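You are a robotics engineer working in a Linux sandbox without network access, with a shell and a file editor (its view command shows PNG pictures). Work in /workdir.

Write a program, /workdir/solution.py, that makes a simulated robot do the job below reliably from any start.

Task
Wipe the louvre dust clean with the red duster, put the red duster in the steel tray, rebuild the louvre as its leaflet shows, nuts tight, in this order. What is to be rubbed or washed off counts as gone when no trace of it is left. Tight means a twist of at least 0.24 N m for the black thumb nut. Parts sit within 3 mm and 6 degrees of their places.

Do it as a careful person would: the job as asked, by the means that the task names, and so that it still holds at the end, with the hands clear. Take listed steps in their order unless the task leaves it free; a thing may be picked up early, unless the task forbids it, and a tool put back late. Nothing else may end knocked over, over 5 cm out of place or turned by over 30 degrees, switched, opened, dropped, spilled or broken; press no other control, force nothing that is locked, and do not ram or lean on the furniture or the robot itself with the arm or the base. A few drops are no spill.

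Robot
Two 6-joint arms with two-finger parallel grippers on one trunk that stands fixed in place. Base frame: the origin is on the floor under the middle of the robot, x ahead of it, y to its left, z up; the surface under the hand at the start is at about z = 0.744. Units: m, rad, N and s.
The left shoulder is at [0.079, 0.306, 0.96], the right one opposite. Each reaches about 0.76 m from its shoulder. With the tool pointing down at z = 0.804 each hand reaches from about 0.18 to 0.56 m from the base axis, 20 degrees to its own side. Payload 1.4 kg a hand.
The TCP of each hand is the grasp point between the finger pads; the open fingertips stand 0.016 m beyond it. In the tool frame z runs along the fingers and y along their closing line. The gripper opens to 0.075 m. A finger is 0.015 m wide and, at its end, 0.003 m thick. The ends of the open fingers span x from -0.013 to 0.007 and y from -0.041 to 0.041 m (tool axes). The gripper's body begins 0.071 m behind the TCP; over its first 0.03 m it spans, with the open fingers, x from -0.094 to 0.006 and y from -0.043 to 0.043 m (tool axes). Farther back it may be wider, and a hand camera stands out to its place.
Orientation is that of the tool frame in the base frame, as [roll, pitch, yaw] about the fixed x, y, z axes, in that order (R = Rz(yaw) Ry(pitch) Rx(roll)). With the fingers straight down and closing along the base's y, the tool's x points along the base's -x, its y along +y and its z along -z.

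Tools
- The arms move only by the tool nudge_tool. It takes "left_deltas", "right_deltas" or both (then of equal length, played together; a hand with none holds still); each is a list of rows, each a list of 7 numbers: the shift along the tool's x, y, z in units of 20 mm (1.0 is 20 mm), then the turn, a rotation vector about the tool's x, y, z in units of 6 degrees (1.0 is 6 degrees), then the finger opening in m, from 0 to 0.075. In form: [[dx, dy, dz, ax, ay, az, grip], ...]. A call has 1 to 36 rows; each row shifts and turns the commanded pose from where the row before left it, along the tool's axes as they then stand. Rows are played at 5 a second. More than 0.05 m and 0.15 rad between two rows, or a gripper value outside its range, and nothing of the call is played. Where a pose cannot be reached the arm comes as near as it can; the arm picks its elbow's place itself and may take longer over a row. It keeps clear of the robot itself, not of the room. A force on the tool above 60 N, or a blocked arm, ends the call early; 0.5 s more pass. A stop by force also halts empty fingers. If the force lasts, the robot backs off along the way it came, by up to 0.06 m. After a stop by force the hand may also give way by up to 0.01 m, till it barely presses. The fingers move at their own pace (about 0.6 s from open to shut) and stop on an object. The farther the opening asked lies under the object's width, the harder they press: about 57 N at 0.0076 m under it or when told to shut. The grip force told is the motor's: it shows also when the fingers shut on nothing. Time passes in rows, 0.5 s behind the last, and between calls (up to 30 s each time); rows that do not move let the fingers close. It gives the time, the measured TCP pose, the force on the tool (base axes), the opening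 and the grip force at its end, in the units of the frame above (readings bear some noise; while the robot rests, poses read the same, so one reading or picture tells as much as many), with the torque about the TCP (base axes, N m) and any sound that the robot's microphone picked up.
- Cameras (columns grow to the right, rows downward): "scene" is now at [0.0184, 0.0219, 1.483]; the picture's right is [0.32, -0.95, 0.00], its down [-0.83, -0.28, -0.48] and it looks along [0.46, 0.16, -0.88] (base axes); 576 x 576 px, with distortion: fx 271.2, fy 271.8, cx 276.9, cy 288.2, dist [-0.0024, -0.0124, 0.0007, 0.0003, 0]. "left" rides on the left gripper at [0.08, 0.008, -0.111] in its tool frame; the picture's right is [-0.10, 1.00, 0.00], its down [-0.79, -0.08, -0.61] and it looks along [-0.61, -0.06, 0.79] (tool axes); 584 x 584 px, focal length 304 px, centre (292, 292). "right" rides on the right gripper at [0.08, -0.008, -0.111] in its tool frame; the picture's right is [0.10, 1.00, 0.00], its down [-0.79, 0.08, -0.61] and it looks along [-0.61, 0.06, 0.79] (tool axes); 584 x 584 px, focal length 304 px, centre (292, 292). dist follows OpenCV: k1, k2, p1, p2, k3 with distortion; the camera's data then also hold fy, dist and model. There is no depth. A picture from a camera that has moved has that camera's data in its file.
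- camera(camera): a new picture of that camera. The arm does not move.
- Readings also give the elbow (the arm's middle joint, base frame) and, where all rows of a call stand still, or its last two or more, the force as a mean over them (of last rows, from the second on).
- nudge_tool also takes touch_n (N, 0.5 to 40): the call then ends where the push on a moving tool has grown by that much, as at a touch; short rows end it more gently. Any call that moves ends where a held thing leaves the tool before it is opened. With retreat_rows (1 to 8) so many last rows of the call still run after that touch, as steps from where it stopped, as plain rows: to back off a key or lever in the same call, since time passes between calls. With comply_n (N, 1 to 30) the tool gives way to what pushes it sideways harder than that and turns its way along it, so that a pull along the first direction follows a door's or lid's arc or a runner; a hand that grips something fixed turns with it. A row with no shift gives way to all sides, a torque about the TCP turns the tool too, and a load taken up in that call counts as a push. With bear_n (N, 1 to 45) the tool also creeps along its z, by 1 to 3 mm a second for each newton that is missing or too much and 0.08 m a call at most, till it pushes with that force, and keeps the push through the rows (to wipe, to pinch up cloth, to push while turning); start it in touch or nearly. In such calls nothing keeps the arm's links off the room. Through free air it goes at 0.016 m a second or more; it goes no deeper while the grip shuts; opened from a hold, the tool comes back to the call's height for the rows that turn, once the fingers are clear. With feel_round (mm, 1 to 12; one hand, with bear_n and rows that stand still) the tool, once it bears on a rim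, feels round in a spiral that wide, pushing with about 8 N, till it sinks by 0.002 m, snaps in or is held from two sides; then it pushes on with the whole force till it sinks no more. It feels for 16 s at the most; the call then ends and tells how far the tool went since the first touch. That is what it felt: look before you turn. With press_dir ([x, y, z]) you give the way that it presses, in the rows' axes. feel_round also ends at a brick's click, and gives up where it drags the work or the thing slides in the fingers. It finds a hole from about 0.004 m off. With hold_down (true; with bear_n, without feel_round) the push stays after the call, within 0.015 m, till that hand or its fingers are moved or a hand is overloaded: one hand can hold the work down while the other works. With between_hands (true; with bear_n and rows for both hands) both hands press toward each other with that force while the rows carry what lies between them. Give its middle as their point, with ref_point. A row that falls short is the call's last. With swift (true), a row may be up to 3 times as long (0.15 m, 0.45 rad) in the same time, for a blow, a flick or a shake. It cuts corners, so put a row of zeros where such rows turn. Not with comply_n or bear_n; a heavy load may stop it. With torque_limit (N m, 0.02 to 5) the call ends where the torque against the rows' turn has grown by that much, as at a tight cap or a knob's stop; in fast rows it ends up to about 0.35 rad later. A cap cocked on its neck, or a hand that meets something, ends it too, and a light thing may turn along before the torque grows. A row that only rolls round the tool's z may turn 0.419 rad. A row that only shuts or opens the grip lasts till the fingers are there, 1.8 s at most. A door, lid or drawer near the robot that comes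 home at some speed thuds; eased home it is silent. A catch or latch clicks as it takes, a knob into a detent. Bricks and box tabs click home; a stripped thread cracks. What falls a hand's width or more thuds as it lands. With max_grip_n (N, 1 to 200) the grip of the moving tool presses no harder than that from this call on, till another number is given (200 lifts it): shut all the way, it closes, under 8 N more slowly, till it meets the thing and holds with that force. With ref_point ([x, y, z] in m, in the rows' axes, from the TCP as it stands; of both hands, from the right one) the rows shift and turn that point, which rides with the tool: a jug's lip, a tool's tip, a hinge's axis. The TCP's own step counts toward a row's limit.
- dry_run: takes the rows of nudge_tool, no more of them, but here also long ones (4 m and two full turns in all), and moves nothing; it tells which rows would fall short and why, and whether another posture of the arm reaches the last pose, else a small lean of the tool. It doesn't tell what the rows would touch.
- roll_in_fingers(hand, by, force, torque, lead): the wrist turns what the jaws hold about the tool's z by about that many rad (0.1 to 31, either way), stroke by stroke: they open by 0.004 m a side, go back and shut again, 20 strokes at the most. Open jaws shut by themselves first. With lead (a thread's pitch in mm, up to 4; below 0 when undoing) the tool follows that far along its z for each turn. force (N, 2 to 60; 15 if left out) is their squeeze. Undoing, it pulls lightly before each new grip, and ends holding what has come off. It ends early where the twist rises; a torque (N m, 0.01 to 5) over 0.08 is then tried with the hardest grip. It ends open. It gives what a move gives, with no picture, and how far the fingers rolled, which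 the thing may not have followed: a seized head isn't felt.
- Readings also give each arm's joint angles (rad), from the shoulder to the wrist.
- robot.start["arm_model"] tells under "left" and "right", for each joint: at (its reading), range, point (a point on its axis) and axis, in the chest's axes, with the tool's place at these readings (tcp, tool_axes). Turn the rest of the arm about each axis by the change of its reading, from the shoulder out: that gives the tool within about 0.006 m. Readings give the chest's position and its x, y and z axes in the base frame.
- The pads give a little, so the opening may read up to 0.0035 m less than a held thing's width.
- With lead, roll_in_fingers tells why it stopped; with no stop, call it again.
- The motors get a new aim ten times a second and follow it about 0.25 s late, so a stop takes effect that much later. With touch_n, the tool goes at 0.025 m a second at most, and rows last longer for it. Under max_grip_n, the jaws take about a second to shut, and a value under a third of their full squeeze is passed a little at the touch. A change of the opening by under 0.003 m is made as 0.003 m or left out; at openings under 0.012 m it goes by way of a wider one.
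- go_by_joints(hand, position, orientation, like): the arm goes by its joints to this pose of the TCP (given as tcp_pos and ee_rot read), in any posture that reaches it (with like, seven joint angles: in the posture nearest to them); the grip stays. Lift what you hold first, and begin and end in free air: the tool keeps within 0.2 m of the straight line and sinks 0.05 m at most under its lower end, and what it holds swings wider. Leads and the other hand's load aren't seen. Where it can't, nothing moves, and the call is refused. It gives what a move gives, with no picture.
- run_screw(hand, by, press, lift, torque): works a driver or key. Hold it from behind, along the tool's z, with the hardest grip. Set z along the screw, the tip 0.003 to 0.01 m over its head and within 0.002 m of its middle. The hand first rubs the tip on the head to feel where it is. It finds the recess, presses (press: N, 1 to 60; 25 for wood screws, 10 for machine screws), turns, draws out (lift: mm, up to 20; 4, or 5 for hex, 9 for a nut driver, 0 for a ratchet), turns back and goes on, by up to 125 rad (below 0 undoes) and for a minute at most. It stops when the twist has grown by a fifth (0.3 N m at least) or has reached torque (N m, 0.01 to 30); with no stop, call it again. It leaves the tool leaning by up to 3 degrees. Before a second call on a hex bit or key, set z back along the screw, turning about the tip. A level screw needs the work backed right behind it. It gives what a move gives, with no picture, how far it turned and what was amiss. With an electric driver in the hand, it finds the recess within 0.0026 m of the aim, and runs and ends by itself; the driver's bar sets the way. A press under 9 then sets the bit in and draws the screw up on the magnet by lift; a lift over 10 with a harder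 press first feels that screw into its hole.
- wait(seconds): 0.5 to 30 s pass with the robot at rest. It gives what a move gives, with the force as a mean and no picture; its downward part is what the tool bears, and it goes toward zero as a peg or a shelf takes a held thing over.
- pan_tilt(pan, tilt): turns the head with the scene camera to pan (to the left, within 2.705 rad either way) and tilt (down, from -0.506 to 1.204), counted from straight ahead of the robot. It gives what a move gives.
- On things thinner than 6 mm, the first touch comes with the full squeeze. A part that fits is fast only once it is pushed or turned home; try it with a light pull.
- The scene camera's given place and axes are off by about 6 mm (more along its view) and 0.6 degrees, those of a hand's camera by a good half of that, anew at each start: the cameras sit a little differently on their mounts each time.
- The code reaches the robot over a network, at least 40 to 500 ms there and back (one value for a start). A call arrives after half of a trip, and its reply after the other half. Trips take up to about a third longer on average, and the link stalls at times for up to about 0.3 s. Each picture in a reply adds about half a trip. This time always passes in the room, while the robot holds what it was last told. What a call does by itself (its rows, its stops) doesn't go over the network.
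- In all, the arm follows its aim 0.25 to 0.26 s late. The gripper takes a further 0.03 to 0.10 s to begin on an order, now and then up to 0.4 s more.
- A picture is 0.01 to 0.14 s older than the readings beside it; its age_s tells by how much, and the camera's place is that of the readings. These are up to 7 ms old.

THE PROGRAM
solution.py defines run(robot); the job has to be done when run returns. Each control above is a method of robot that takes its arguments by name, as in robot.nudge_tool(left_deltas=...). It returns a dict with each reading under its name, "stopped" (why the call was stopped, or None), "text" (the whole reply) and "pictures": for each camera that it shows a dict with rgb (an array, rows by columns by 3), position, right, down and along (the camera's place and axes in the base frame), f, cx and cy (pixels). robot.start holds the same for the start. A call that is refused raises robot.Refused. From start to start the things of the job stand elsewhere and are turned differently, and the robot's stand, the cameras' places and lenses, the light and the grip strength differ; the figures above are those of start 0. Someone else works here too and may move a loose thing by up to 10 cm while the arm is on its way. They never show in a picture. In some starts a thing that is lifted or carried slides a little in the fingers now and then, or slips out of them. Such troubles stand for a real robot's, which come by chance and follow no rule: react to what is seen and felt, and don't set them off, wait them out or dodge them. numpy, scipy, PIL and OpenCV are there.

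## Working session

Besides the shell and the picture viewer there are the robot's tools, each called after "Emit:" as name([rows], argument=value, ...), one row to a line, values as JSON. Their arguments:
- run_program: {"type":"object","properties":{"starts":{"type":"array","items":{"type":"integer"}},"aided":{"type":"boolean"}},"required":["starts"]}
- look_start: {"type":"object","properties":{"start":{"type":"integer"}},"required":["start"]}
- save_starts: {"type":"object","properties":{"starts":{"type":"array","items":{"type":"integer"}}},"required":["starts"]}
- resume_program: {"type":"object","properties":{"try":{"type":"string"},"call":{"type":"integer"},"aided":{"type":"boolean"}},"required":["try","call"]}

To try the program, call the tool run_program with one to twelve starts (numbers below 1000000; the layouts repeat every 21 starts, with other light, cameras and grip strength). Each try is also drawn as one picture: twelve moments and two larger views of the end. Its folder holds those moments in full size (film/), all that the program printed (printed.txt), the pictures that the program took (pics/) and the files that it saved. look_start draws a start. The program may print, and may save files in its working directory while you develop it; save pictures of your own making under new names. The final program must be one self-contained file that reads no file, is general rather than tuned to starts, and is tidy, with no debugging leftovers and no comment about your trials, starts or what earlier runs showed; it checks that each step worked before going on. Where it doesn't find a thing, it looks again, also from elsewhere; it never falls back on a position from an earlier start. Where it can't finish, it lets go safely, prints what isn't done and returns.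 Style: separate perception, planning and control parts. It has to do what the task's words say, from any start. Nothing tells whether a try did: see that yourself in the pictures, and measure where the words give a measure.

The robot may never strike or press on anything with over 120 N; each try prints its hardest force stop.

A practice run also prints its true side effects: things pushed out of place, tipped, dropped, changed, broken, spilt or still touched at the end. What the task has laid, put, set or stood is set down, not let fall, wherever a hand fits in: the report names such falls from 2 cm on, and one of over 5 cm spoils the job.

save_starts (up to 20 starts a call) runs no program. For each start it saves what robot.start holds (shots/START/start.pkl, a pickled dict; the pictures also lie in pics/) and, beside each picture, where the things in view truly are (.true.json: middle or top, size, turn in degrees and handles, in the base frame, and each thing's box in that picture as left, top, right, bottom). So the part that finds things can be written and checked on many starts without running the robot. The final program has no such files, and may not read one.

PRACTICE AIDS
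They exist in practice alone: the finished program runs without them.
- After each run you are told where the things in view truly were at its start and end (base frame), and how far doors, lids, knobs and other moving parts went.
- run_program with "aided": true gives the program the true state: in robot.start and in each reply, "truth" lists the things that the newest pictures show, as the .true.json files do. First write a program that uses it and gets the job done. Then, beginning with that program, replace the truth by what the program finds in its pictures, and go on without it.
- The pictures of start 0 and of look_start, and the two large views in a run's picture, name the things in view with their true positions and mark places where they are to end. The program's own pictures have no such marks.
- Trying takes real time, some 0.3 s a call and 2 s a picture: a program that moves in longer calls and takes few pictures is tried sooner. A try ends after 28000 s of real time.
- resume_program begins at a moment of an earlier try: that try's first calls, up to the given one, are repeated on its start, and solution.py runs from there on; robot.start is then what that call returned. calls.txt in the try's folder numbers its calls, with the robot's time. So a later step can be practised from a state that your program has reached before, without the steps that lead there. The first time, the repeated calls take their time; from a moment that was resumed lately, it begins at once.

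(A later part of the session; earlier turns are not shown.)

```bash
cd /workdir && cat src/85_handling.py src/90_job.py
```

```text
# ======================================================================================================
# Control: taking parts up and fitting them
# ======================================================================================================


class Seat:
    """How a kind of part goes into its place. Lengths are in mm, and heights count from where the part ends."""

    def __init__(self, part, tones, clear, entry, rest=0, play=0.8, leads_with=0, pitch=0, shown_at=0):
        self.part, self.tones, self.pitch = part, tones, pitch * DEG
        self.clear, self.entry, self.rest, self.play, self.shown_at = np.array([clear, entry, rest, play, shown_at]) * MM
        self.key = pose([leads_with * MM, 0, -part.size[2]])


SEATS = {seat.part: seat for seat in (
    Seat(VANE, ["light", "yellow"], clear=26, entry=22, play=1.1, shown_at=15),
    Seat(BAR, ["dark", "blue"], clear=8, entry=8, shown_at=-14),
    Seat(STRIP, ["blue", "dark"], clear=20, entry=20, leads_with=-148.5, pitch=-4),
    Seat(NUT, ["dark"], clear=14, entry=14, rest=5.5))}


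class Fitter:
    """Takes rigid parts up, sets them down and works them into their seats."""

    SAG = 0.012
    BEFORE_GRASP = [(-25, 0, 60), (-25, 0, 80), (-10, 0, 60), (0, 0, 60), (0, 0, 80), (0, 0, 100)]
    AFTER_RELEASE = np.array([(ahead, aside, up) for aside in (100, 70, 40) for up in (60, 90) for ahead in (-15, 10, -45)])

    def __init__(self, workplace):
        self.workplace, self.room = workplace, workplace.room
        self.grasp = self.in_hand = None

    @property
    def holding(self):
        if self.grasp is None:
            return False
        width, height = self.grasp.thing.part.size[1:]
        return 0.45 * width < self.grasp.arm.opening < 1.35 * width + height * abs(self.grasp.hold[2, 1])

    def seen_again(self, thing, picture):
        """All things of this kind that a picture shows round the place of this one."""
        if not thing.on_frame:
            return self.workplace.take_stock(picture, [thing.part], self.room.area_round(place_of(thing.place), 0.11 + thing.part.size[0] / 2))
        fit = Fit(picture, thing.part, thing.place, spread((0.3, 0.5, 1), (3, 3, 1)), tones=SEATS[thing.part].tones)
        if fit.share < 0.45:
            return []
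        thing.place = fit.place
        self.room.things.append(thing)
        return [thing]

    def look_closely(self, plan):
        """The thing that a plan is for, as the hand's camera sees it from just above, or else from farther off."""
        arm, thing = plan.arm, plan.thing
        self.workplace.use(arm)
        self.workplace.travel(arm, lookout(self.room, arm.calibration, plan.tool, self.BEFORE_GRASP), grip=Hand.OPEN)
        self.room.things.remove(thing)
        found = self.seen_again(thing, self.workplace.picture(arm))
        found = found or self.seen_again(thing, self.workplace.look(arm, thing.box().corners(), nearest=0.2))
        if not found:
            self.workplace.refuted.append(place_of(thing.place))
            raise Trouble(f"the {thing.part.name} is not where it was seen")
        return min(found, key=lambda other: norm(place_of(inv(thing.place) @ other.place) / thing.part.size))

    def plan(self, things, goals):
        """A grasp for one of the goals; else one for a stopover; else a drag. Also tells whether it is the first."""
        part, arms = things[0].part, self.workplace.arms
        direct = plan = best_grasp(self.room, arms, things, goals)
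        places = stopovers(self.room, arms, part, goals) if np.isinf(plan.cost) else []
        if places:
            plan = best_grasp(self.room, arms, things, places, rough=True)
        if np.isinf(plan.cost) and part is NUT:
            plan = min((Drag(self.room, arm, nut, goals + places) for arm in arms for nut in things), key=lambda drag: drag.cost)
        if np.isinf(plan.cost):
            self.room.things = [thing for thing in self.room.things if thing not in things]
            raise Trouble(f"no hand can get at the {part.name}")
        return plan, plan is direct

    def take(self, things, goals):
        """Picks up the handiest of these things in such a way that it can go to one of the goals."""
        last = None
        for _ in range(10):
            plan, direct = self.plan(things, goals)
            if not (last and last.arm is plan.arm and norm(untwist(inv(last.tool) @ plan.tool) * np.repeat([0.03, 1], 3)) < 0.03):
                things, last = [self.look_closely(plan)], plan
                continue
            if direct:
                return self.pick(plan)
            if isinstance(plan, Drag):
                self.drag(plan)
            else:
                self.pick(plan)
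                self.set_down()
            last = None
        raise Trouble(f"the {things[0].part.name} does not come to hand")

    def drag(self, plan):
        arm, tool = plan.arm, plan.tool
        arm.glide(raised(tool, 0.02), 0.0, step=0.008)
        arm.settle(raised(tool, 0.02), 0.002)
        arm.press(tool)
        arm.press(shifted(tool, plan.way), step=0.008)
        arm.glide(within_reach(arm.calibration, shifted(tool, 0.9 * plan.way + HOVER * UP)), step=0.008)
        plan.thing.place = shifted(plan.thing.place, 0.8 * plan.way)

    def pick(self, grasp):
        arm, thing, tool = grasp.arm, grasp.thing, grasp.tool
        above = raised(tool, grasp.grip.depth + 0.01)
        arm.glide(raised(tool, HOVER - 0.01), grasp.grip.opening, step=0.01)
        arm.glide(above, step=0.008)
        arm.settle(above, 0.0015)
        for _ in range(2):
            arm.press(tool)
            if abs(arm.miss(tool)[5]) < 0.002:
                break
        arm.set_fingers(0, grasp.grip.force)
        self.grasp, self.room.held = grasp, thing
        self.in_hand = grasp.grip.between_pads(inv(arm.tool) @ thing.place @ grasp.turn, arm.opening)
        if self.holding:
            arm.glide(raised(tool, HOVER), step=0.008)
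        if not self.holding:
            raise Trouble(f"the fingers did not get the {thing.part.name}")

    def carry(self, height):
        """Brings the part over its goal and sees how it sits in the fingers."""
        arm, part, tool = self.grasp.arm, self.grasp.thing.part, self.grasp.goal @ inv(self.in_hand)
        seat = SEATS[part]
        tool = shifted(tool, seat.shown_at * self.grasp.goal[:3, 0])
        self.workplace.travel(arm, raised(tool, max(height + 0.02, 0.055)), apply(self.in_hand, part.skin() - self.SAG * UP))
        arm.glide(raised(tool, height), step=0.008)
        picture = self.workplace.picture(arm)
        if not self.holding:
            raise Trouble(f"the {part.name} has slipped out of the fingers")
        place = held_place(picture, part, arm.tool @ self.in_hand, arm.tool @ pose(Grip.PAD), seat.tones)
        if place is not None:
            self.in_hand = inv(arm.tool) @ place

    def set_down(self):
        """Lowers the part onto a flat place."""
        self.carry(0.025)
        self.grasp.arm.glide(raised(self.grasp.goal @ inv(self.in_hand), 0.025))
        self.grasp.arm.press(raised(self.grasp.goal @ inv(self.in_hand), -0.002))
        self.release()

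    def put_back(self):
        self.grasp.goal = self.grasp.thing.place @ self.grasp.turn
        self.set_down()

    def insert(self):
        """Works the part into its seat. Tells whether it has gone in far enough to be let go."""
        arm, seat = self.grasp.arm, SEATS[self.grasp.thing.part]
        self.carry(seat.clear + 0.012)
        key, hold = self.grasp.goal @ seat.key, inv(self.in_hand @ seat.key)
        entering, point = key @ pose([0.0008 * (seat.part is NUT), 0, 0], rot_about(1, seat.pitch)) @ hold, place_of(inv(hold))
        arm.poise(raised(entering, seat.clear + 0.004), point, seat.play)
        if not (self.work_in(entering, point, seat.entry) or seat.part is BAR or self.is_caught(entering, point)):
            return False
        if seat.part is STRIP:
            return self.swing_onto_far_stud(key, hold)
        arm.press(raised(key @ hold, seat.rest - 0.003))
        if arm.miss(key @ hold)[5] > seat.rest + 0.003:
            arm.play(arm.led(shifted(key @ hold, np.c_[np.tile(circle(0.003, count=6), (2, 1)), np.full(12, seat.rest - 0.003)])))
            arm.press(raised(key @ hold, seat.rest - 0.003))
        return self.holding

    def work_in(self, tool, point, entry):
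        """Presses the part past the height at which it enters its seat; where it stays on top, it feels round ever wider."""
        arm = self.grasp.arm
        for reach in (0, 0.004, 0.007):
            if reach:
                arm.comb(raised(tool, arm.miss(tool)[5] + 0.001), point, reach)
            arm.press(shifted(tool, np.r_[bool(reach) * arm.miss(tool)[3:5], entry - 0.01]))
            if apply(arm.tool, [point])[0, 2] < apply(tool, [point])[0, 2] + entry - 0.0048:
                return True
        return False

    def is_caught(self, tool, point):
        """Whether the seat keeps a point of the part from moving sideways. A part that has slid in the fingers is in sooner."""
        arm, places = self.grasp.arm, []
        tool, aside = raised(tool, arm.miss(tool)[5] + 0.001), 0.008 * self.grasp.goal[:3, 1]
        for side in (1, -1, 0):
            arm.press(shifted(tool, side * aside), step=0.004)
            places.append(apply(arm.tool, [point])[0])
        return norm(places[0] - places[1]) < 0.007

    def swing_onto_far_stud(self, key, hold):
        """With the strip on its near stud, swings it about that stud until it is seen to lie flat."""
        arm = self.grasp.arm
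        arm.press(raised(key @ hold, -0.002))
        for swing in (1.0, 1.7, 2.5, 3.2):
            yaws = swing * DEG * np.sin(np.arange(1, 17) * np.pi / 8)
            arm.play(arm.led(key @ flat_pose(0, 0, -0.001, yaws) @ hold))
            fit = Fit(self.workplace.picture(arm), STRIP, self.grasp.goal, spread((0.5, 2.5, 1), 0.7), key, tones=SEATS[STRIP].tones)
            if fit.share > 0.45 and fit.place[2, 3] - self.grasp.goal[2, 3] < 0.0065:
                return True
        return False

    def release(self):
        arm, thing = self.grasp.arm, self.grasp.thing
        arm.play([arm.q, arm.q], [arm.grip, thing.part.size[1] + 0.009])
        thing.place, self.grasp, self.room.held = self.grasp.goal, None, None
        arm.glide(raised(arm.tool, 0.04), step=0.008)

    def sits_right(self, arm, thing, rest=0.0):
        """Looks at a part from both sides, and takes it for fitted if it is down in its seat."""
        seat, tool, pictures = SEATS[thing.part], raised(arm.tool, -0.04), []
        for side in (1, -1):
            self.workplace.travel(arm, lookout(self.room, arm.calibration, tool, self.AFTER_RELEASE * [1, side, 1]), grip=Hand.OPEN)
            pictures.append(self.workplace.picture(arm))
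        screens = [other.box() for other in self.room.things if other.fitted and other is not thing]
        seen = seated_place(pictures, thing.part, raised(thing.place, rest), 0 if thing.part is NUT else seat.clear, seat.tones, screens)
        if seen is None:
            self.room.things.remove(thing)
            return False
        ends = np.outer([-0.5, 0.5], [thing.part.size[0], 0, 0])
        thing.fitted = bool((apply(seen, ends)[:, 2] - thing.place[2, 3]).max() < rest + max(0.004, seat.clear / 4))
        if not thing.fitted:
            thing.place = seen
        return thing.fitted


class NutDriver:
    """Turns a nut down its stud stroke by stroke. The light grip slips before it could harm the thread."""

    RUNNING_GRIP, TIGHTENING_GRIP = 20, 50
    SEATED, TIGHT = 0.14, 0.45
    ROW_TURN = 0.25

    def __init__(self, workplace, nut):
        self.turning = min((Turning(workplace.room, arm, nut) for arm in workplace.arms),
                           key=lambda turning: turning.cost + 0.4 * turning.arm.parked)
        if np.isinf(self.turning.cost):
            raise Trouble("no hand can turn the nut")
        self.arm, self.yaw = self.turning.arm, (self.turning.first + self.turning.last) / 2
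        workplace.use(self.arm)
        workplace.travel(self.arm, raised(self.turning.tools(self.yaw), HOVER), grip=Hand.OPEN)
        workplace.picture(self.arm)
        self.arm.glide(raised(self.turning.tools(self.yaw), 0.025), Turning.OPENING, step=0.008)
        self.arm.settle(raised(self.turning.tools(self.yaw), 0.025), 0.002)
        self.arm.press(self.turning.tools(self.yaw))

    def sweep(self, start, end):
        return np.linspace(start, end, int(abs(end - start) / self.ROW_TURN) + 2)[1:]

    def stroke(self, start, end, force):
        """Opens, goes round to the start, shuts and turns to the end. Tells whether the nut held back."""
        back, forth = np.r_[self.yaw, self.sweep(self.yaw, start)], np.r_[start, self.sweep(start, end)]
        joints = self.arm.led(self.turning.tools(np.r_[back, forth]))
        joints[0] = self.arm.aimed_joints
        grips = np.r_[np.full(len(back), Turning.OPENING), np.zeros(len(forth))]
        slipped = not self.arm.play(joints, grips, may_stop=True, swift=True, max_grip_n=force)
        self.yaw = min(forth, key=lambda yaw: norm(self.arm.miss(self.turning.tools(yaw))[:3]))
        return slipped or self.arm.moment[2] > self.SEATED

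    def tighten(self):
        """Turns on in small steps with a firm grip. Tells whether the nut stood the twist that makes it tight."""
        start = min(self.turning.first, (self.turning.first + self.turning.last) / 2 + 0.35)
        self.stroke(start, start, self.TIGHTENING_GRIP)
        for _ in range(7):
            yaws = np.linspace(self.yaw, self.yaw - 0.11, 4)[1:]
            self.arm.play(self.arm.led(self.turning.tools(yaws)), may_stop=True)
            self.yaw = yaws[-1]
            if self.arm.moment[2] > self.TIGHT:
                return True
        return False

    def run_down(self):
        first, last = self.turning.first, self.turning.last
        strokes = range(int(9 * 2 * np.pi / (first - last)))
        tight = any(self.stroke(first, last, self.RUNNING_GRIP) and self.tighten() for _ in strokes) or self.tighten()
        self.arm.play([self.arm.q, self.arm.q], [self.arm.grip, Turning.OPENING], may_stop=True)
        self.arm.glide(raised(self.arm.tool, 0.04), Turning.OPENING, step=0.008)
        return tight


# ======================================================================================================
# Control: working with the duster
# ======================================================================================================


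class Wiper:
    """Pinches the duster up, wipes with it and lays it down."""

    ALOFT = 0.14
    LANES = np.array([(128, -132), (128, 132), (138, 132), (138, -132), (146, -132), (146, 132), (133, 132), (133, -132)]) * MM

    def __init__(self, workplace):
        self.workplace, self.room, self.arm = workplace, workplace.room, None

    def aloft(self, tool):
        return within_reach(self.arm.calibration, raised(tool, self.ALOFT - tool[2, 3]))

    def load(self):
        hanging = place_of(self.arm.tool) + np.array([(0.04, 0, -0.1), (-0.04, 0, -0.1), (0, 0.04, -0.1), (0, -0.04, -0.1)])
        return apply(inv(self.arm.tool), hanging)

    def has_duster(self):
        """Whether the duster hangs from the fingers; if not, where it lies is no longer known."""
        if self.arm is not None and self.arm.opening < 0.002:
            picture = self.workplace.picture(self.arm)
            red = picture.share_of("red", apply(self.arm.tool, np.stack(grid((0.012, 0.018), span(0.006, 0.003), [0.016]), -1)))
            if not red or red < 0.3:
                self.room.things.remove(self.room.held)
                self.arm = self.room.held = None
        return self.arm is not None

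    def pinches(self):
        self.workplace.find({DUSTER: 1})
        if not self.room.all_of(DUSTER):
            raise Trouble("the duster is not to be found")
        return {arm: Pinch(self.room, arm, self.room.all_of(DUSTER)[0]) for arm in self.workplace.arms}

    def take(self, pinch):
        arm, cloth = pinch.arm, pinch.cloth
        if np.isinf(pinch.cost):
            self.room.things.remove(cloth)
            raise Trouble("no hand can get at the duster")
        self.workplace.use(arm)
        self.workplace.travel(arm, within_reach(arm.calibration, raised(pinch.tool, 0.09)), grip=Hand.OPEN)
        red = self.workplace.picture(arm).share_of("red", cloth.points[norm(cloth.points - place_of(pinch.tool)) < 0.06])
        if red is not None and red < 0.65:
            self.room.things.remove(cloth)
            raise Trouble("the duster is not where it was seen")
        arm.glide(raised(pinch.tool, 0.05), Pinch.OPENING, step=0.01)
        arm.press(pinch.tool)
        arm.set_fingers(0)
        self.arm, self.room.held = arm, cloth
        arm.glide(raised(pinch.tool, HOVER), step=0.012)
        arm.glide(self.aloft(pinch.tool), step=0.02)
        if not self.has_duster():
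            raise Trouble("the fingers did not get the duster")

    def fetch_for(self, points):
        """Gets the duster into a hand that reaches these points, by way of the other hand if need be."""
        costs = {arm: leaning(self.room, arm, points)[1] for arm in self.workplace.arms}
        if np.isinf(min(costs.values())):
            raise Trouble("no hand reaches there with the duster")
        for _ in range(3):
            if not self.has_duster():
                pinches = self.pinches()
                self.take(pinches[min(pinches, key=lambda arm: pinches[arm].cost + min(costs[arm], 12))])
            if np.isfinite(costs[self.arm]):
                return
            self.lay(self.meeting_place())
        raise Trouble("the duster cannot be handed over")

    def meeting_place(self):
        """Where this hand can lay the duster down and the other can pinch it up."""
        other = self.workplace.other(self.arm)
        spots = free_spots(self.room, [arm.calibration for arm in self.workplace.arms], 0.05, most=8)
        loose = [thing.box() for thing in self.room.things if thing.part is not DUSTER]
        spots += [spot for spot in np.array([(0, v, TABLE) for v in (-0.06, -0.03, 0, 0.03)]) if self.room.distance(spot[None, None], loose)[0] > 0.045]
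        costs = [leaning(self.room, self.arm, [spot + 0.02 * UP])[1] + Pinch(self.room, other, Cloth(spot[None], np.ones(1))).cost for spot in spots]
        if not np.isfinite(costs).any():
            raise Trouble("there is no place to hand the duster over")
        return spots[np.argmin(costs)]

    def lay(self, spot):
        """Lowers the duster onto a spot, lets go and looks where it lies."""
        arm, tips = self.arm, spot + 0.02 * UP
        tool = on_fingertips(tips, leaning(self.room, arm, [tips])[0])
        self.workplace.travel(arm, self.aloft(tool), self.load())
        arm.glide(raised(tool, HOVER), step=0.015)
        arm.press(tool, step=0.01)
        arm.set_fingers(0.035)
        self.room.things.remove(self.room.held)
        arm.glide(raised(tool, HOVER), Hand.OPEN, step=0.01)
        arm.glide(self.aloft(tool), step=0.02)
        self.arm = self.room.held = None
        self.workplace.overview([DUSTER, TRAY])

    def stroke_ends(self):
        return np.c_[self.LANES, np.full(len(self.LANES), 0.008)]

    def wipe(self, depth):
        """Lands the duster on the far rail so that it trails inward, and strokes to and fro along the band."""
        arm = self.arm
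        axes = leaning(self.room, arm, self.stroke_ends())[0]
        self.workplace.travel(arm, self.aloft(on_fingertips(np.array([0.06, -0.06, 0]), axes)), self.load())
        arm.press(on_fingertips(np.r_[self.LANES[0], 0.012], axes), step=0.015)
        path = np.vstack([np.linspace(a, b, int(norm(b - a) / 0.02) + 2)[1:] for a, b in zip(self.LANES, self.LANES[1:])])
        arm.play(arm.led(on_fingertips(np.c_[path, np.full(len(path), -depth)], axes)))
        arm.glide(self.aloft(arm.tool), step=0.02)

    def dust_left(self):
        """Looks at the band from several places, past the duster. Tells whether any dust shows."""
        clean, dusty = np.zeros(len(BAND)), np.zeros(len(BAND))
        for v in (-0.07, 0.07, -0.13, 0.13, 0.0):
            if ((clean > 0) & (clean >= dusty)).mean() > 0.997:
                break
            joints, _ = viewpoint(self.room, self.arm.calibration, self.arm.q, [(0.15, v, 0)], nearest=0.2, gap=0.01, load=self.load())
            if joints is not None:
                self.arm.play(self.workplace.way_to(self.arm, joints, self.load()))
                seen, dust = dust_in(self.workplace.picture(self.arm))
                clean, dusty = clean + (seen & ~dust), dusty + dust
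        return (dusty > clean).sum() > 5


# ======================================================================================================
# The job
# ======================================================================================================


class Job:
    """The task's steps in their order. Each one checks its result, and raises Trouble to be tried again."""

    TRIES = 6
    STOCK = {DUSTER: 1, TRAY: 1, STRIP: 2, VANE: 9, BAR: 1, NUT: 4}

    def __init__(self, robot):
        self.robot, self.workplace = robot, None
        self.steps = [("finding the louvre and its parts", "look_round"), ("wiping the dust off", "wipe"),
                      ("putting the duster in the tray", "stow_duster"), ("clearing the frame's opening", "clear_opening")]
        self.steps += [(f"fitting vane {i + 1}", "fit", VANE, pose([0, v, 0])) for i, v in enumerate(SLOTS)]
        self.steps += [("fitting the tie bar", "fit", BAR, flat_pose(0, 0, 0.008, np.pi / 2))]
        self.steps += [(f"fitting the {name} trim strip", "fit", STRIP, flat_pose(u, 0, 0.006, np.pi / 2))
                       for name, u in (("far", STUDS[0, 0]), ("near", STUDS[2, 0]))]
        self.steps += [(f"fitting and tightening nut {i + 1}", "screw_on", pose([*stud, 0.019])) for i, stud in enumerate(STUDS)]

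    def look_round(self):
        if self.workplace is None:
            self.workplace = Workplace(self.robot)
            self.room, self.fitter, self.wiper = self.workplace.room, Fitter(self.workplace), Wiper(self.workplace)
        self.workplace.clear_view()
        self.workplace.find(self.STOCK)

    def wipe(self):
        for depth in (0.003, 0.006, 0.009):
            self.wiper.fetch_for(self.wiper.stroke_ends())
            self.wiper.wipe(depth)
            if not self.wiper.dust_left():
                return
        raise Trouble("some dust is still to be seen")

    def stow_duster(self):
        self.workplace.find({TRAY: 1})
        if not self.room.all_of(TRAY):
            raise Trouble("the tray is not to be found")
        tray = self.room.all_of(TRAY)[0]
        floor = place_of(tray.place) - (TRAY.size[2] - 0.004) * UP
        self.wiper.fetch_for([floor + 0.02 * UP])
        self.wiper.lay(floor)
        if not self.room.all_of(TRAY):
            self.room.things.append(tray)
        if not any(cloth.lies_in(self.room.all_of(TRAY)[0]) for cloth in self.room.all_of(DUSTER)):
            raise Trouble("the duster does not lie inside the tray")

    def clear_opening(self):
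        """Nuts that lie inside the frame would be shut in by the vanes, so they are set aside first."""
        opening = np.stack(grid((-0.07, 0.07), (-0.13, 0.13), [TABLE]), -1)
        arm = self.workplace.nearest_arm(np.zeros(3))
        for _ in range(5):
            self.workplace.use(arm)
            self.workplace.take_stock(self.workplace.look(arm, opening, nearest=0.18), [NUT], np.array([-0.1, 0.1, -0.16, 0.16]))
            inside = [nut for nut in self.room.all_of(NUT) if (np.abs(place_of(nut.place)[:2]) < (0.085, 0.135)).all()]
            if not inside:
                return
            spots = free_spots(self.room, [arm.calibration], 0.05) or free_spots(self.room, [arm.calibration], 0.03)
            self.fitter.take(inside, [pose(spot + NUT.size[2] * UP) for spot in spots])
            self.fitter.set_down()
        raise Trouble("a nut still lies inside the frame")

    def fetch(self, part, goal):
        self.workplace.find({part: 1})
        things = self.room.all_of(part)
        if not things:
            raise Trouble(f"no {part.name} is to be found")
        things = [thing for thing in things if thing.on_frame] or things
        if part is VANE:
            things = sorted(things, key=lambda thing: -thing.place[1, 3])[:1]
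        self.fitter.take(things, [goal])

    def fit(self, part, goal):
        if not self.fitter.holding:
            self.fetch(part, goal)
        arm, thing = self.fitter.grasp.arm, self.fitter.grasp.thing
        if not self.fitter.insert():
            raise Trouble(f"the {part.name} does not go into its seat")
        self.fitter.release()
        if not self.fitter.sits_right(arm, thing, SEATS[part].rest):
            raise Trouble(f"the {part.name} is not seen down in its seat")

    def screw_on(self, goal):
        def on_stud():
            return [nut for nut in self.room.all_of(NUT, fitted=True) if norm(place_of(nut.place) - place_of(goal)) < 0.01]

        if not on_stud():
            self.fit(NUT, goal)
        nut = on_stud()[0]
        driver = NutDriver(self.workplace, nut)
        tight = driver.run_down()
        if not (self.fitter.sits_right(driver.arm, nut) and tight):
            raise Trouble("the nut has not come down tight")

    def recover(self):
        """Backs the hands off the work, and forgets a part that a hand has lost."""
        if self.fitter.grasp and not self.fitter.holding:
            self.fitter.grasp.arm.set_fingers(self.fitter.grasp.arm.opening + 0.012)
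            self.room.things.remove(self.room.held)
            self.fitter.grasp = self.room.held = None
        for arm in self.workplace.arms:
            if arm.tool[2, 3] < 0.06:
                arm.press(within_reach(arm.calibration, raised(arm.tool, 0.07 - arm.tool[2, 3])), step=0.008)

    def do(self, action, *arguments):
        """Tries a step a few times. Gives what was wrong in the end, or None."""
        problem = None
        for attempt in range(self.TRIES):
            try:
                if attempt and self.workplace:
                    self.recover()
                return getattr(self, action)(*arguments)
            except Trouble as trouble:
                problem = str(trouble)
        return problem

    def finish(self):
        """Puts down what a hand may still hold, and takes the hands clear."""
        self.recover()
        if self.fitter.holding:
            self.fitter.put_back()
        if self.wiper.has_duster():
            self.wiper.lay(place_of(self.room.held.place) - DUSTER.size[2] * UP)
        for arm in self.workplace.arms:
            self.workplace.park(arm)

    def run(self):
        problem = None
        while self.steps and not problem:
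            problem = self.do(*self.steps[0][1:])
            if not problem:
                self.steps.pop(0)
        if self.workplace:
            self.do("finish")
        if problem:
            print(f"Not done, as {problem}: " + ", ".join(step[0] for step in self.steps) + ".")


def run(robot):
    Job(robot).run()
```

```bash
cd /workdir && cat src/60_room.py src/65_grasps.py src/70_arm.py src/80_cell.py
```

```text
# ======================================================================================================
# Planning: what stands in the room, and how to keep clear of it
# ======================================================================================================


class Room:
    """All that a hand must not run into, as blocks."""

    BODY_MARGIN = 0.006
    WRIST_RADIUS = 0.045

    def __init__(self, base):
        self.platform = Box(base @ pose([0.03, 0, 0.895]), (0.23, 0.83, 0.04))
        self.table = np.array([-0.15, 0.3, -0.4, 0.4])
        self.leaflet, self.idle_arm, self.things, self.held = [], [], [], None

    def all_of(self, part, fitted=False):
        return [thing for thing in self.things if thing.part is part and thing.fitted == fitted]

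    def tall_blocks(self, without=()):
        """The leaflet, the robot itself, and the walls, which may begin right behind the table and to its left."""
        walls = [Box.between(-2, 2, self.table[3] + 0.01, 2, -1, 2), Box.between(self.table[1] + 0.01, 2, -2, 2, -1, 2)]
        return walls + self.leaflet + [self.platform] + [block for block in self.idle_arm if block not in without]

    def blocks(self, without=()):
        return self.tall_blocks(without) + self.low_blocks(without)

    def low_blocks(self, without=()):
        loose = [thing.box() for thing in self.things if thing not in without and thing is not self.held]
        return FRAME_BLOCKS + STUD_BLOCKS + FRAME_FEET + loose + [box for thing in self.things for box in thing.stand]

    def all_but(self, part):
        """Blocks for all on the table that is known not to be a loose part of this kind."""
        others = [thing for thing in self.things if (thing.part is not part or thing.fitted) and thing.part is not DUSTER]
        stands = [box for thing in others if thing.part is not part for box in thing.stand]
        return FRAME_BLOCKS + STUD_BLOCKS + FRAME_FEET + self.leaflet + stands + [thing.box(0.002) for thing in others]

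    def area_round(self, point, reach):
        return np.clip(np.repeat(point[:2], 2) + reach * np.array([-1, 1, -1, 1]), np.repeat(self.table[::2], 2), np.repeat(self.table[1::2], 2))

    @staticmethod
    def distance(points, blocks, limit=0.07):
        """For each row of points, how near it comes to a block; nothing counts beyond the limit."""
        nearest = np.full(len(points), limit)
        middles = points.mean(1)
        sizes = norm(points - middles[:, None]).max(1)
        for block in blocks:
            near = block.distance(middles) < sizes + nearest
            if near.any():
                nearest[near] = np.minimum(nearest[near], block.distance(points[near]).min(1))
        return nearest

    def clearance(self, tools, opening, without=(), load=None, table=True):
        """How far the hand, and the points of a load in tool axes, stay from everything at each pose."""
        fingers, body = Hand.skin(opening)
        fingers, body = apply(tools, fingers if load is None else np.vstack([fingers, load])), apply(tools, body)
        blocks = self.blocks(without)
        wrist = apply(tools, [Kinematics.TOOL_TO_WRIST, (-0.044, 0, -0.24)])
        gaps = [self.distance(fingers, blocks), self.distance(body, blocks) - self.BODY_MARGIN,
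                self.distance(wrist, self.tall_blocks(without), 0.12) - self.WRIST_RADIUS, body[..., 2].min(1) - TABLE - self.BODY_MARGIN]
        return np.min(gaps + [fingers[..., 2].min(1) - TABLE] * table, 0)


def eased(count):
    return (1 - np.cos(np.pi * np.arange(1, count + 1) / count)) / 2


def route(room, calibration, start, goal, opening, load=None):
    """Joint angles from start to goal, arched as little as keeps the hand clear; and how clear it stays."""
    shares = np.linspace(0, 1, 41)
    straight = start + np.outer(shares, goal - start)
    arch = np.sin(np.pi * shares)[:, None] ** 0.8
    best = None
    for lift, draw in ((0, 0), (0.08, 0), (0.16, 0), (0.16, 0.12), (0.3, 0.1), (0.3, 0.3), (0.45, 0.15), (0.5, 0.45), (0.7, 0.5)):
        path = straight + arch * [0, -lift, draw, lift - draw, 0, 0]
        path = np.clip(path, Kinematics.LOW + 0.02, Kinematics.HIGH - 0.02)
        tools = calibration.tool(path)
        gaps = room.clearance(tools, opening, load=load)
        travel = np.r_[0, np.cumsum(norm(np.diff(place_of(tools), axis=0)))]
        wanted = np.minimum(0.025, np.minimum(gaps[0] + 0.15 * travel, gaps[-1] + 0.15 * (travel[-1] - travel)))
        lack = (wanted - gaps).max()
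        if best is None or lack < best[0] - 0.001:
            best = lack, path, gaps.min()
        if lack < 0.002:
            break
    return best[1:]


def parking_place(room, calibration):
    """The hand drawn in beside its shoulder, swung as far outward as the room allows."""
    kinematics = calibration.kinematics
    swings = kinematics.side * np.arange(90, -21, -10) * DEG
    tools = pose(kinematics.root + np.c_[0.24 * np.cos(swings), 0.24 * np.sin(swings), np.full(len(swings), 0.03)],
                 tool_axes(swings, 5 * DEG))
    joints = kinematics.inverse(tools)
    gaps = np.minimum.accumulate(room.clearance(calibration.tool(joints), Hand.OPEN)[::-1])[::-1]
    return joints[np.argmax(gaps >= min(0.04, gaps.max()))]


def viewpoint(room, calibration, now, points, yaw=None, nearest=0.13, gap=0.03, load=None):
    """Joint angles from which the camera sees the points steeply and large; and a cost, infinite if there are none."""
    points = np.atleast_2d(points)
    middle = points.mean(0)
    outward = middle - place_of(calibration.root)
    heading = np.arctan2(outward[1], outward[0])
    yaws, tilts, distances, leads = grid(heading + span(105, 15) * DEG, np.arange(0, 46, 9) * DEG,
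                                         nearest * 1.2 ** np.arange(7), np.array([8, 16, 24]) * DEG)
    axes = tool_axes(yaws, tilts)
    rays = (axes @ np.c_[-np.sin(leads), 0 * leads, np.cos(leads)][..., None])[..., 0]
    tools = pose(middle - rays * distances[:, None] - axes @ place_of(calibration.mount), axes)
    joints = calibration.rough_joints(tools)
    seen = apply(inv(tools @ calibration.mount), points)
    seen = seen[..., :2] / np.maximum(seen[..., 2:], 1e-3)
    missed = ((np.abs(seen[..., 0]) > 0.88) | (seen[..., 1] < -0.88) | (seen[..., 1] > -0.17)).mean(1)
    costs = 1.5 * (tilts + leads) ** 2 + 1.5 * np.log(distances / nearest) + 8 * missed + 0.15 * norm(joints - now)
    costs += 0.2 * np.abs(yaws - heading) if yaw is None else np.abs(wrap(yaws - yaw))
    costs[(calibration.kinematics.slack(joints) < 0.08) | (norm(place_of(tools)[:, :2] - place_of(calibration.root)[:2]) < 0.17)] = np.inf
    for batch in np.array_split(np.argsort(costs)[:np.isfinite(costs).sum()], 12):
        clear = batch[room.clearance(tools[batch], Hand.OPEN, load=load) > gap] if len(batch) else batch
        if len(clear):
            return joints[clear[0]], costs[clear[0]]
    return None, np.inf


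# ======================================================================================================
# Planning: how to hold a part
# ======================================================================================================


class Grip:
    """How one kind of part may be held: how far from its middle, with how much room, how hard, at what roll and depth.

    The hand may roll aside to reach farther: a little for a part that goes straight to its seat, more for one that
    is only put down elsewhere. A tall part then squares up between the pads, a wide one stays as it lies.
    """

    PAD = np.array([-0.5, 0, 11]) * MM
    TILTS = np.arange(-10, 41, 5) * DEG

    def __init__(self, part, offsets, room, force, ways, rough_ways=(), turns=2):
        self.part, self.force, self.depth = part, force, ways[0][1] * MM
        self.ways, self.rough_ways = (sorted({(side * roll * DEG, depth * MM) for roll, depth in pairs for side in (-1, 1)})
                                      for pairs in (ways, [*ways, *rough_ways]))
        self.opening, self.squares_up = part.size[1] + room * MM, part.size[2] > part.size[1]
        self.turns = pose(rotation=rot_about(2, np.arange(turns) * 2 * np.pi / turns))
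        self.offsets, self.tilts = grid(np.array(offsets) * MM, self.TILTS)
        self.costs = 2 * (self.tilts - 8 * DEG) ** 2 + 4 * np.maximum(-self.tilts, 0) + np.abs(self.offsets - self.offsets[0]) / 0.04

    def between_pads(self, place, opening):
        """The part's pose in tool axes once the pads have shut on it. The opening tells how far it has squared up."""
        width, height = self.part.size[1:]
        along, roll = place[:3, 0] * [1, 0, 1] / np.hypot(place[0, 0], place[2, 0]), place[1, 2]
        if self.squares_up:
            roll = np.sign(roll) * np.clip((opening - width) / (0.8 * height), 0, abs(roll))
        up = np.sign(place[1, 1]) * np.cross(along, (0, 1, 0)) * np.sqrt(1 - roll ** 2) + (0, roll, 0)
        return pose([place[0, 3], roll * height / 2, place[2, 3]], np.c_[along, np.cross(up, along), up])

    def holds(self, roll=0.0, depth=None):
        """The tool's poses in the part's axes."""
        axes = tool_axes(0.0, self.tilts, roll)
        tips = np.vstack(Hand.fingers(Hand.FINGER_BLOCKS[0], self.part.size[1]))
        position = np.outer(self.offsets, [-1, 0, 0]) - axes @ self.PAD
        position[:, 2] = -(depth or self.depth) - (axes @ tips.T)[:, 2].min(1)
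        return pose(position, axes)


GRIPS = {grip.part: grip for grip in (
    Grip(VANE, offsets=(28, 15, 0, -15), room=18, force=200, ways=[(0, 21)]),
    Grip(BAR, offsets=(70, 98, 42, 122), room=15, force=200, ways=[(0, 13), (9, 13), (18, 14)], rough_ways=[(27, 14), (36, 14)]),
    Grip(STRIP, offsets=(72, 44, 14, 126, 140), room=14, force=200, ways=[(0, 8), (5, 8)], rough_ways=[(0, 5), (11, 12), (17, 15)]),
    Grip(NUT, offsets=(0,), room=12, force=35, ways=[(0, 11)], turns=24))}
HOVER = 0.06


def hand_costs(room, calibration, tools, opening, without, hover=HOVER):
    """How awkward it is to come down to each tool pose; infinite where it cannot be done."""
    flat, without = tools.reshape(-1, 4, 4), [*without, *room.idle_arm]
    joints = calibration.rough_joints(np.stack([flat, raised(flat, hover)]))
    slack = calibration.kinematics.slack(joints).min(0)
    reached = (slack > 0.03) & (norm(place_of(flat)[:, :2] - place_of(calibration.root)[:2]) > 0.16)
    costs = np.where(reached, 1.5 * soft(-slack, -0.25, 0) ** 2 + 0.2 * joints[0, :, 5] ** 2, np.inf)
    if reached.any():
        gaps = np.min([room.clearance(raised(flat[reached], height), opening, without, table=False)
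                       for height in (0, 0.015, hover)], 0)
        costs[reached] += np.where(gaps > 0.0005, 3 * soft(-gaps, -0.007, 0) ** 2, np.inf)
    return costs.reshape(tools.shape[:-2])


class Grasp:
    """The best way for one arm to take a thing so that it can be set down at one of the goals."""

    def __init__(self, room, arm, thing, goals, rough=False):
        self.arm, self.thing, self.grip, self.cost = arm, thing, GRIPS[thing.part], np.inf
        grip = self.grip
        goals = (np.array(goals)[:, None] @ grip.turns).reshape(-1, 4, 4)
        for roll, depth in grip.rough_ways if rough else grip.ways:
            holds = grip.holds(roll, depth)
            ends = raised(goals[:, None] @ (grip.holds() if grip.squares_up else holds), 0.003)
            here = hand_costs(room, arm.calibration, (thing.place @ grip.turns)[:, None] @ holds, grip.opening, [thing])
            there = hand_costs(room, arm.calibration, ends, thing.part.size[1] + 0.008, [thing])
            costs = here.min(0) + there.min(0) + grip.costs + 8 * abs(roll) + 3 * (depth < grip.depth)
            best = costs.argmin()
            if costs[best] < self.cost:
                self.cost, self.hold = costs[best], holds[best]
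                self.turn, self.goal = grip.turns[here[:, best].argmin()], goals[there[:, best].argmin()]

    @property
    def tool(self):
        return self.thing.place @ self.turn @ self.hold


def best_grasp(room, arms, things, goals, rough=False):
    """The cheapest grasp of any of the things, with a preference for the arm that is at work."""
    return min((Grasp(room, arm, thing, goals, rough) for arm in arms for thing in things),
               key=lambda grasp: grasp.cost + 0.8 * grasp.arm.parked)


def free_spots(room, calibrations, room_needed, without=(), most=4):
    """A few bare places on the table, well apart from each other and as handy as can be for all these arms."""
    points = np.stack(grid(np.arange(-0.08, 0.31, 0.02), span(0.54, 0.02), [TABLE]), -1)
    blocks = room.leaflet + room.low_blocks(without) + [Box.between(-0.1, 0.1, -0.15, 0.15, TABLE, 0)]
    points = points[room.distance(points[:, None], blocks, 1.0) > room_needed]
    costs = np.max([np.abs(norm((points - place_of(calibration.root))[:, :2]) - 0.38) for calibration in calibrations], 0)
    spots = []
    for point in points[np.argsort(costs + 0.3 * norm(points))]:
        if len(spots) < most and all(norm(point - spot) > 0.06 for spot in spots):
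            spots.append(point)
    return spots


def stopovers(room, arms, part, goals):
    """Places where a part can be put down on its way, and from which a hand gets it to one of the goals."""
    if part is NUT:
        places = [pose(spot + NUT.size[2] * UP) for spot in free_spots(room, [arm.calibration for arm in arms], 0.035, most=6)]
    else:
        shifts = {STRIP: (0, -0.042, 0.042), BAR: (0,)}.get(part, ())
        places = [flat_pose(u, v, part.size[2], np.pi / 2) for u in (-0.04, 0.04) for v in shifts]
    return [place for place in places if np.isfinite(best_grasp(room, arms, [Thing(part, place)], goals).cost)]


def heading_to(calibration, point):
    outward = point - place_of(calibration.root)
    return np.arctan2(outward[1], outward[0])


def within_reach(calibration, tool):
    """The pose, drawn toward the shoulder as far as it takes to reach it."""
    inward = -rot_about(2, heading_to(calibration, place_of(tool)))[:, 0]
    tools = shifted(tool, np.outer(np.arange(0, 0.2, 0.005), inward))
    return tools[np.argmax(calibration.kinematics.slack(calibration.rough_joints(tools)) > 0.03)]


def lookout(room, calibration, tool, shifts):
    """The first pose, of those shifted (ahead, aside, up) from a tool pose, that the open hand can take."""
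    aside = np.cross(UP, np.cross(tool[:3, 1], UP))
    tools = shifted(tool, np.array(shifts) * MM @ [np.cross(aside, UP), aside, UP])
    fine = calibration.kinematics.slack(calibration.rough_joints(tools)) > 0.03
    fine &= room.clearance(tools, Hand.OPEN) > 0.012
    return tools[fine.argmax()] if fine.any() else within_reach(calibration, raised(tool, HOVER))


class Turning:
    """The longest stroke in which an arm can turn a nut that sits on its stud."""

    OPENING = 0.04

    def __init__(self, room, arm, nut):
        self.arm, self.place, self.cost = arm, pose(place_of(nut.place)), np.inf
        yaws = heading_to(arm.calibration, place_of(nut.place)) + span(110, 5) * DEG
< truncated lines 272-404 >
...at=3) if any(way)])
        ball = 0.058 * ball / norm(ball)[:, None]
        hand = Hand.blocks_in_view(self.opening) + [Hand.MOTOR.corners(), np.vstack([Hand.CAMERA.corners(), Hand.MOTOR.corners()[:4]])]
        return [np.vstack([a + ball, b + ball]) for a, b in self.links()] + [apply(self.tool, points) for points in hand]

    def rows_to(self, joints, grips, longest):
        aims, rows, last = self.kinematics.forward(joints), [], self.aim
        for aim, grip in zip(aims, grips):
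            step = untwist(inv(last) @ aim)
            pieces = int(max(norm(step[3:]) / self.ROW_SHIFT, norm(step[:3]) / self.ROW_TURN) / longest) + 1
            for piece in blend(last, aim, np.arange(1, pieces + 1) / pieces):
                step = untwist(inv(last) @ piece)
                rows.append(([*step[3:] / 0.02, *step[:3] / (6 * DEG), grip], piece))
                last = piece
        return rows

    def anchor(self):
        """Rows count from the commanded pose, which no reading tells and which the robot may shift. This sets it anew."""
        orientation = Rotation.from_matrix(self.aim[:3, :3]).as_euler("xyz")
        try:
            self.take(self.robot.go_by_joints(hand=self.name, position=place_of(self.aim).tolist(),
                                              orientation=orientation.tolist(), like=list(self.angles)))
        except self.robot.Refused:
            if norm(place_of(self.reading) - place_of(self.aim)) > 0.012:
                self.aim = self.reading

    def play(self, joints, grip=None, may_stop=False, **options):
        """Runs through joint angles, one row each. Tells whether all rows ran."""
        grips = np.broadcast_to(self.grip if grip is None else grip, len(joints)).clip(0, Hand.OPEN)
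        rows = self.rows_to(np.asarray(joints), grips, 3 if options.get("swift") else 1)
        self.parked = False
        for first in range(0, len(rows), self.ROWS):
            deltas, aims = zip(*rows[first:first + self.ROWS])
            try:
                self.take(self.robot.nudge_tool(**{f"{self.name}_deltas": np.round(deltas, 6).tolist()}, **options))
            except self.robot.Refused as refusal:
                raise Trouble(f"a move was refused: {refusal}") from None
            self.aim, self.grip = self.reading if self.stopped else aims[-1], deltas[-1][6]
            if self.stopped and may_stop:
                return False
            if self.stopped:
                raise Trouble(f"the {self.name} arm stopped: {self.stopped}")
        return True

    def paced(self, path, speed=1.0):
        """A dense joint path thinned out to rows that start and end gently."""
        steps = untwist(inv(self.kinematics.forward(path[:-1])) @ self.kinematics.forward(path[1:]))
        effort = np.r_[0, np.cumsum(np.maximum(norm(steps[:, 3:]) / self.ROW_SHIFT, norm(steps[:, :3]) / self.ROW_TURN) + 1e-9)]
        count = int(1.25 * effort[-1] / speed) + 2
        shares = 0.6 * np.arange(1, count + 1) / count + 0.4 * eased(count)
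        return np.stack([np.interp(shares * effort[-1], effort, column) for column in path.T], 1)

    def led(self, tools):
        """Rows through true poses, each joint's aim leading by as much as that joint lags."""
        joints = self.calibration.joints(tools)
        leads = [np.zeros(6)]
        for step in np.diff(np.vstack([self.q, joints]), axis=0):
            leads.append(np.clip(leads[-1] + step / 0.008, -1, 1))
        return joints + self.lag * leads[1:] * np.abs(leads[1:])

    def line(self, tool, step=0.005):
        way = untwist(inv(self.tool) @ tool)
        count = int(max(norm(way[3:]) / step, norm(way[:3]) / (6 * step))) + 1
        return self.led(blend(self.tool, tool, np.arange(1, count + 1) / count))

    def glide(self, tool, grip=None, step=0.005):
        """Moves straight to a true pose through free air, and learns from where the joints come to rest."""
        way = self.calibration.joints(tool) - self.q
        self.play(self.line(tool, step), grip)
        short = (self.calibration.joints(tool) - self.q) * np.sign(way)
        self.lag = np.clip(self.lag + 0.25 * np.clip(short, -0.006, 0.006) * (np.abs(way) > 0.025), 0.5 * self.LAG, 1.8 * self.LAG)

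    def press(self, tool, step=0.005):
        """Moves straight toward a pose that something may keep it from reaching."""
        self.play(self.line(tool, step))

    def miss(self, tool):
        """From a true pose to the tool's own: turn and shift, in the room's axes."""
        return np.r_[rotvec(self.tool[:3, :3] @ tool[:3, :3].T), place_of(self.tool) - place_of(tool)]

    def settle(self, tool, tolerance=0.0007, tries=4):
        """Rocks the joints that move the tool sideways, ever less, until they rest where this pose wants them."""
        joints = self.calibration.joints(tool)
        for _ in range(tries):
            aside = untwist(inv(tool) @ self.calibration.tool(np.where(self.ROCKING, self.q, joints)))
            if norm(aside[3:]) + 0.06 * norm(aside[:3]) < tolerance:
                break
            middle = np.where(self.ROCKING, joints, self.aimed_joints)
            self.play(middle + np.outer(self.SETTLING, self.ROCKING))

    def poise(self, tool, point, tolerance, tries=4):
        """Comes down to a pose until a point that rides with the tool is plumb above where it should be."""
        for attempt in range(tries):
            self.glide(raised(tool, 0.018), step=0.008)
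            self.settle(raised(tool, 0.018), tolerance, 2)
            self.glide(tool)
            if norm((apply(self.tool, [point]) - apply(tool, [point]))[0, :2]) < tolerance * (1 + attempt / 4):
                break

    def comb(self, tool, point, reach, force=3.5):
        """Bears down on a point of the tool and rubs it to and fro while creeping outward, so that no hole is missed."""
        count = 3 * int(2 * reach / 0.00075)
        track = np.c_[np.linspace(-reach, reach, count), (reach + 0.006) * np.cos(np.arange(count) * np.pi / 3)]
        tools = shifted(tool, track @ rot_about(2, heading_to(self.calibration, apply(tool, [point])[0]))[:, :2].T)
        self.play(self.led(raised(np.array([self.tool, tool, tools[0], tools[0]]), [0.005, 0.008, 0.008, 0.002])))
        joints = self.calibration.joints(tools)
        creep = np.sign(joints[-6:].sum(0) - joints[:6].sum(0)) * (self.ROCKING == 0)
        self.play(joints + self.lag * creep + force * self.kinematics.bearing_torques(self.q, point) / self.STIFFNESS)

    def set_fingers(self, opening, force=200):
        self.play([self.aimed_joints], opening, max_grip_n=force)


# ======================================================================================================
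# Control: looking, and moving through the room
# ======================================================================================================


SURVEY = [np.stack(grid(u + span(0.1, 0.025), v + span(0.125, 0.025), [TABLE]), -1)
          for u, v in ((0, 0.47), (0, 0.3), (0.24, 0.47), (0.26, 0.22), (0.26, 0), (0.26, -0.25), (0, -0.3), (0.03, -0.47))]


class Workplace:
    """The two arms, the cameras and what is known of the room. One arm works while the other is parked."""

    def __init__(self, robot):
        self.robot = robot
        self.arms = [Arm(robot, "left", 1), Arm(robot, "right", -1)]
        self.scene_whites, self.refuted = [], []
        self.base = inv(self.frame_in_base())
        self.room = Room(self.base)
        for arm in self.arms:
            mount = camera_mount(Picture(robot.start["pictures"][arm.name]), arm.reading, arm.opening)
            arm.calibration = Calibration(arm.kinematics, self.base, mount)
        self.room.table, self.room.leaflet = find_furniture(self.scene_picture(robot.start))

    def clear_view(self):
        """Parks both arms, turns the head to the frame and takes stock of the furniture."""
        frame = place_of(inv(self.base))
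        self.robot.pan_tilt(pan=float(np.arctan2(frame[1], frame[0] + 0.05) / 2), tilt=1.0)
        for arm in self.arms[::-1]:
            self.park(arm)
        table, self.room.leaflet = find_furniture(self.scene_picture())
        if table[3] > self.room.table[3] + 0.05:
            self.arms[0].parked = False
        self.room.table = np.r_[table[0], max(table[1], self.room.table[1]), table[2], max(table[3], self.room.table[3])]
        if not self.arms[0].parked:
            self.clear_view()

    def frame_in_base(self):
        place = find_frame(Picture(self.robot.start["pictures"]["scene"]))
        for pan in (0.0, 0.6, -0.6):
            if place is None:
                self.robot.pan_tilt(pan=pan, tilt=1.0)
                place = find_frame(Picture(self.robot.camera(camera="scene")["pictures"]["scene"]))
        if place is None:
            raise Trouble("the louvre's frame is not to be seen")
        return place

    def screens(self):
        """Blocks that may hide the frame's edges."""
        blocks = [thing.box(0.001) for thing in self.room.things if thing.fitted]
        return blocks + [Box(raised(block.middle, 0.011), (0.009, 0.009, 0.022)) for block in STUD_BLOCKS]

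    def register(self, picture, doubt, whites):
        """Sets a picture's camera pose by the frame's edges and its colours by the frame's white."""
        fit = Fit(picture, FRAME, pose(), doubt, picture.camera, self.screens())
        found = fit.matched > 40 and fit.share > 0.55
        if found:
            picture.camera = inv(fit.place) @ picture.camera
            white = white_in(picture, self.screens())
            whites += [] if white is None else [white]
        picture.balance(np.median(whites, 0) if whites else np.ones(3))
        return fit if found else None

    def scene_picture(self, reply=None):
        picture = Picture((reply or self.robot.camera(camera="scene"))["pictures"]["scene"])
        picture.camera = self.base @ picture.told
        picture.cover(self.arms[0].silhouette() + self.arms[1].silhouette() + [self.room.platform.corners()], 6)
        self.register(picture, spread(0.5, 5), self.scene_whites)
        return picture

    def picture(self, arm):
        """A picture from a hand's camera. Each one that shows the frame also improves the arm's calibration."""
        picture = Picture(self.robot.camera(camera=arm.name)["pictures"][arm.name])
        arm.q = arm.kinematics.inverse(picture.told @ inv(arm.told_mount))
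        picture.camera = arm.calibration.camera(arm.q)
        blocks = [apply(arm.tool, corners) for corners in Hand.blocks_in_view(arm.opening)]
        picture.cover(blocks, 3)
        picture.cover(self.other(arm).silhouette() + [self.room.platform.corners()], 10)
        fit = self.register(picture, 2.25 * arm.calibration.doubt(arm.q), arm.whites)
        if fit:
            arm.calibration.learn(arm.q, picture.camera, fit.information)
        return picture

    def way_to(self, arm, joints, load=None, grip=None):
        """Rows that take an arm to these joint angles round all that stands in the room."""
        opening = max(arm.opening, grip or 0)
        path, gap = route(self.room, arm.calibration, arm.aimed_joints, joints, opening, load)
        return arm.paced(path, 1.0 if load is None else 0.7)

    def travel(self, arm, tool, load=None, grip=None):
        arm.play(self.way_to(arm, arm.calibration.joints(tool), load, grip), grip)
        arm.anchor()

    def park(self, arm):
        if not arm.parked:
            self.room.idle_arm = self.other(arm).blocks()
            arm.play(self.way_to(arm, parking_place(self.room, arm.calibration)))
            arm.parked = True
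        self.room.idle_arm = arm.blocks()

    def other(self, arm):
        return self.arms[arm is self.arms[0]]

    def use(self, arm):
        """Clears the way for an arm, and calibrates it before its first work."""
        self.park(self.other(arm))
        if not arm.calibration.views:
            self.calibrate(arm)

    def look(self, arm, points, **wishes):
        joints, _ = viewpoint(self.room, arm.calibration, arm.q, points, **wishes)
        if joints is None:
            raise Trouble(f"the {arm.name} hand finds no place to look from")
        arm.play(self.way_to(arm, joints, grip=Hand.OPEN), Hand.OPEN)
        return self.picture(arm)

    def calibrate(self, arm):
        outward = -place_of(arm.calibration.root)
        heading, side = np.arctan2(outward[1], outward[0]), arm.kinematics.side
        whole = [(-0.1, -0.13, 0), (-0.1, 0.13, 0), (0.15, 0.13, 0), (0.15, -0.13, 0)]
        self.look(arm, whole, nearest=0.3, gap=0.06)
        for u, v, turn, nearest in ((0.06, 0.1, 55, 0.2), (-0.04, 0.1, -15, 0.17), (0.05, -0.06, -55, 0.2), (0.1, 0, 10, 0.24)):
            self.look(arm, (u, side * v, 0), yaw=heading + side * turn * DEG, nearest=nearest, gap=0.04)
        if len(arm.calibration.views) < 3:
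            raise Trouble(f"the {arm.name} camera does not find the frame")

    def take_stock(self, picture, parts, area=None):
        """Puts what a picture shows of these kinds of things in place of what was known of them there."""
        room, fresh = self.room, []
        area = room.table if area is None else area
        for part in parts:
            view = picture if part is DUSTER else picture.without(room.all_but(part))
            known = [thing for thing in room.all_of(part) if not thing.on_frame]
            found = things_in(view, part, area)
            for old in known:
                points = apply(old.place, part.skin())
                in_sight = view.shows(points) & (points[:, :2] > area[::2]).all(1) & (points[:, :2] < area[1::2]).all(1)
                if in_sight.mean() > 0.85 or any(new.is_same_as(old) for new in found):
                    room.things.remove(old)
            room.things += found
            fresh += found
        return fresh

    def overview(self, parts):
        for arm in self.arms:
            self.park(arm)
        picture = self.scene_picture()
        for thing in self.take_stock(picture, parts):
            if any(norm(place_of(thing.place) - place) < 0.015 for place in self.refuted):
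                self.room.things.remove(thing)
        return picture

    def nearest_arm(self, point):
        return min(self.arms, key=lambda arm: norm(place_of(arm.calibration.root) - point))

    def find(self, wanted):
        """Looks until as many loose things of each kind are known as wanted: from above, then with the hands."""
        def lacking():
            return [part for part, count in wanted.items() if len(self.room.all_of(part)) < count]

        if lacking():
            picture = self.overview(lacking())
            for points in sorted(SURVEY, key=lambda points: picture.shows(points, FRAME_BLOCKS).mean()):
                if lacking():
                    arm = self.nearest_arm(points.mean(0))
                    self.use(arm)
                    self.take_stock(self.look(arm, points, nearest=0.22, gap=0.05), lacking())
```

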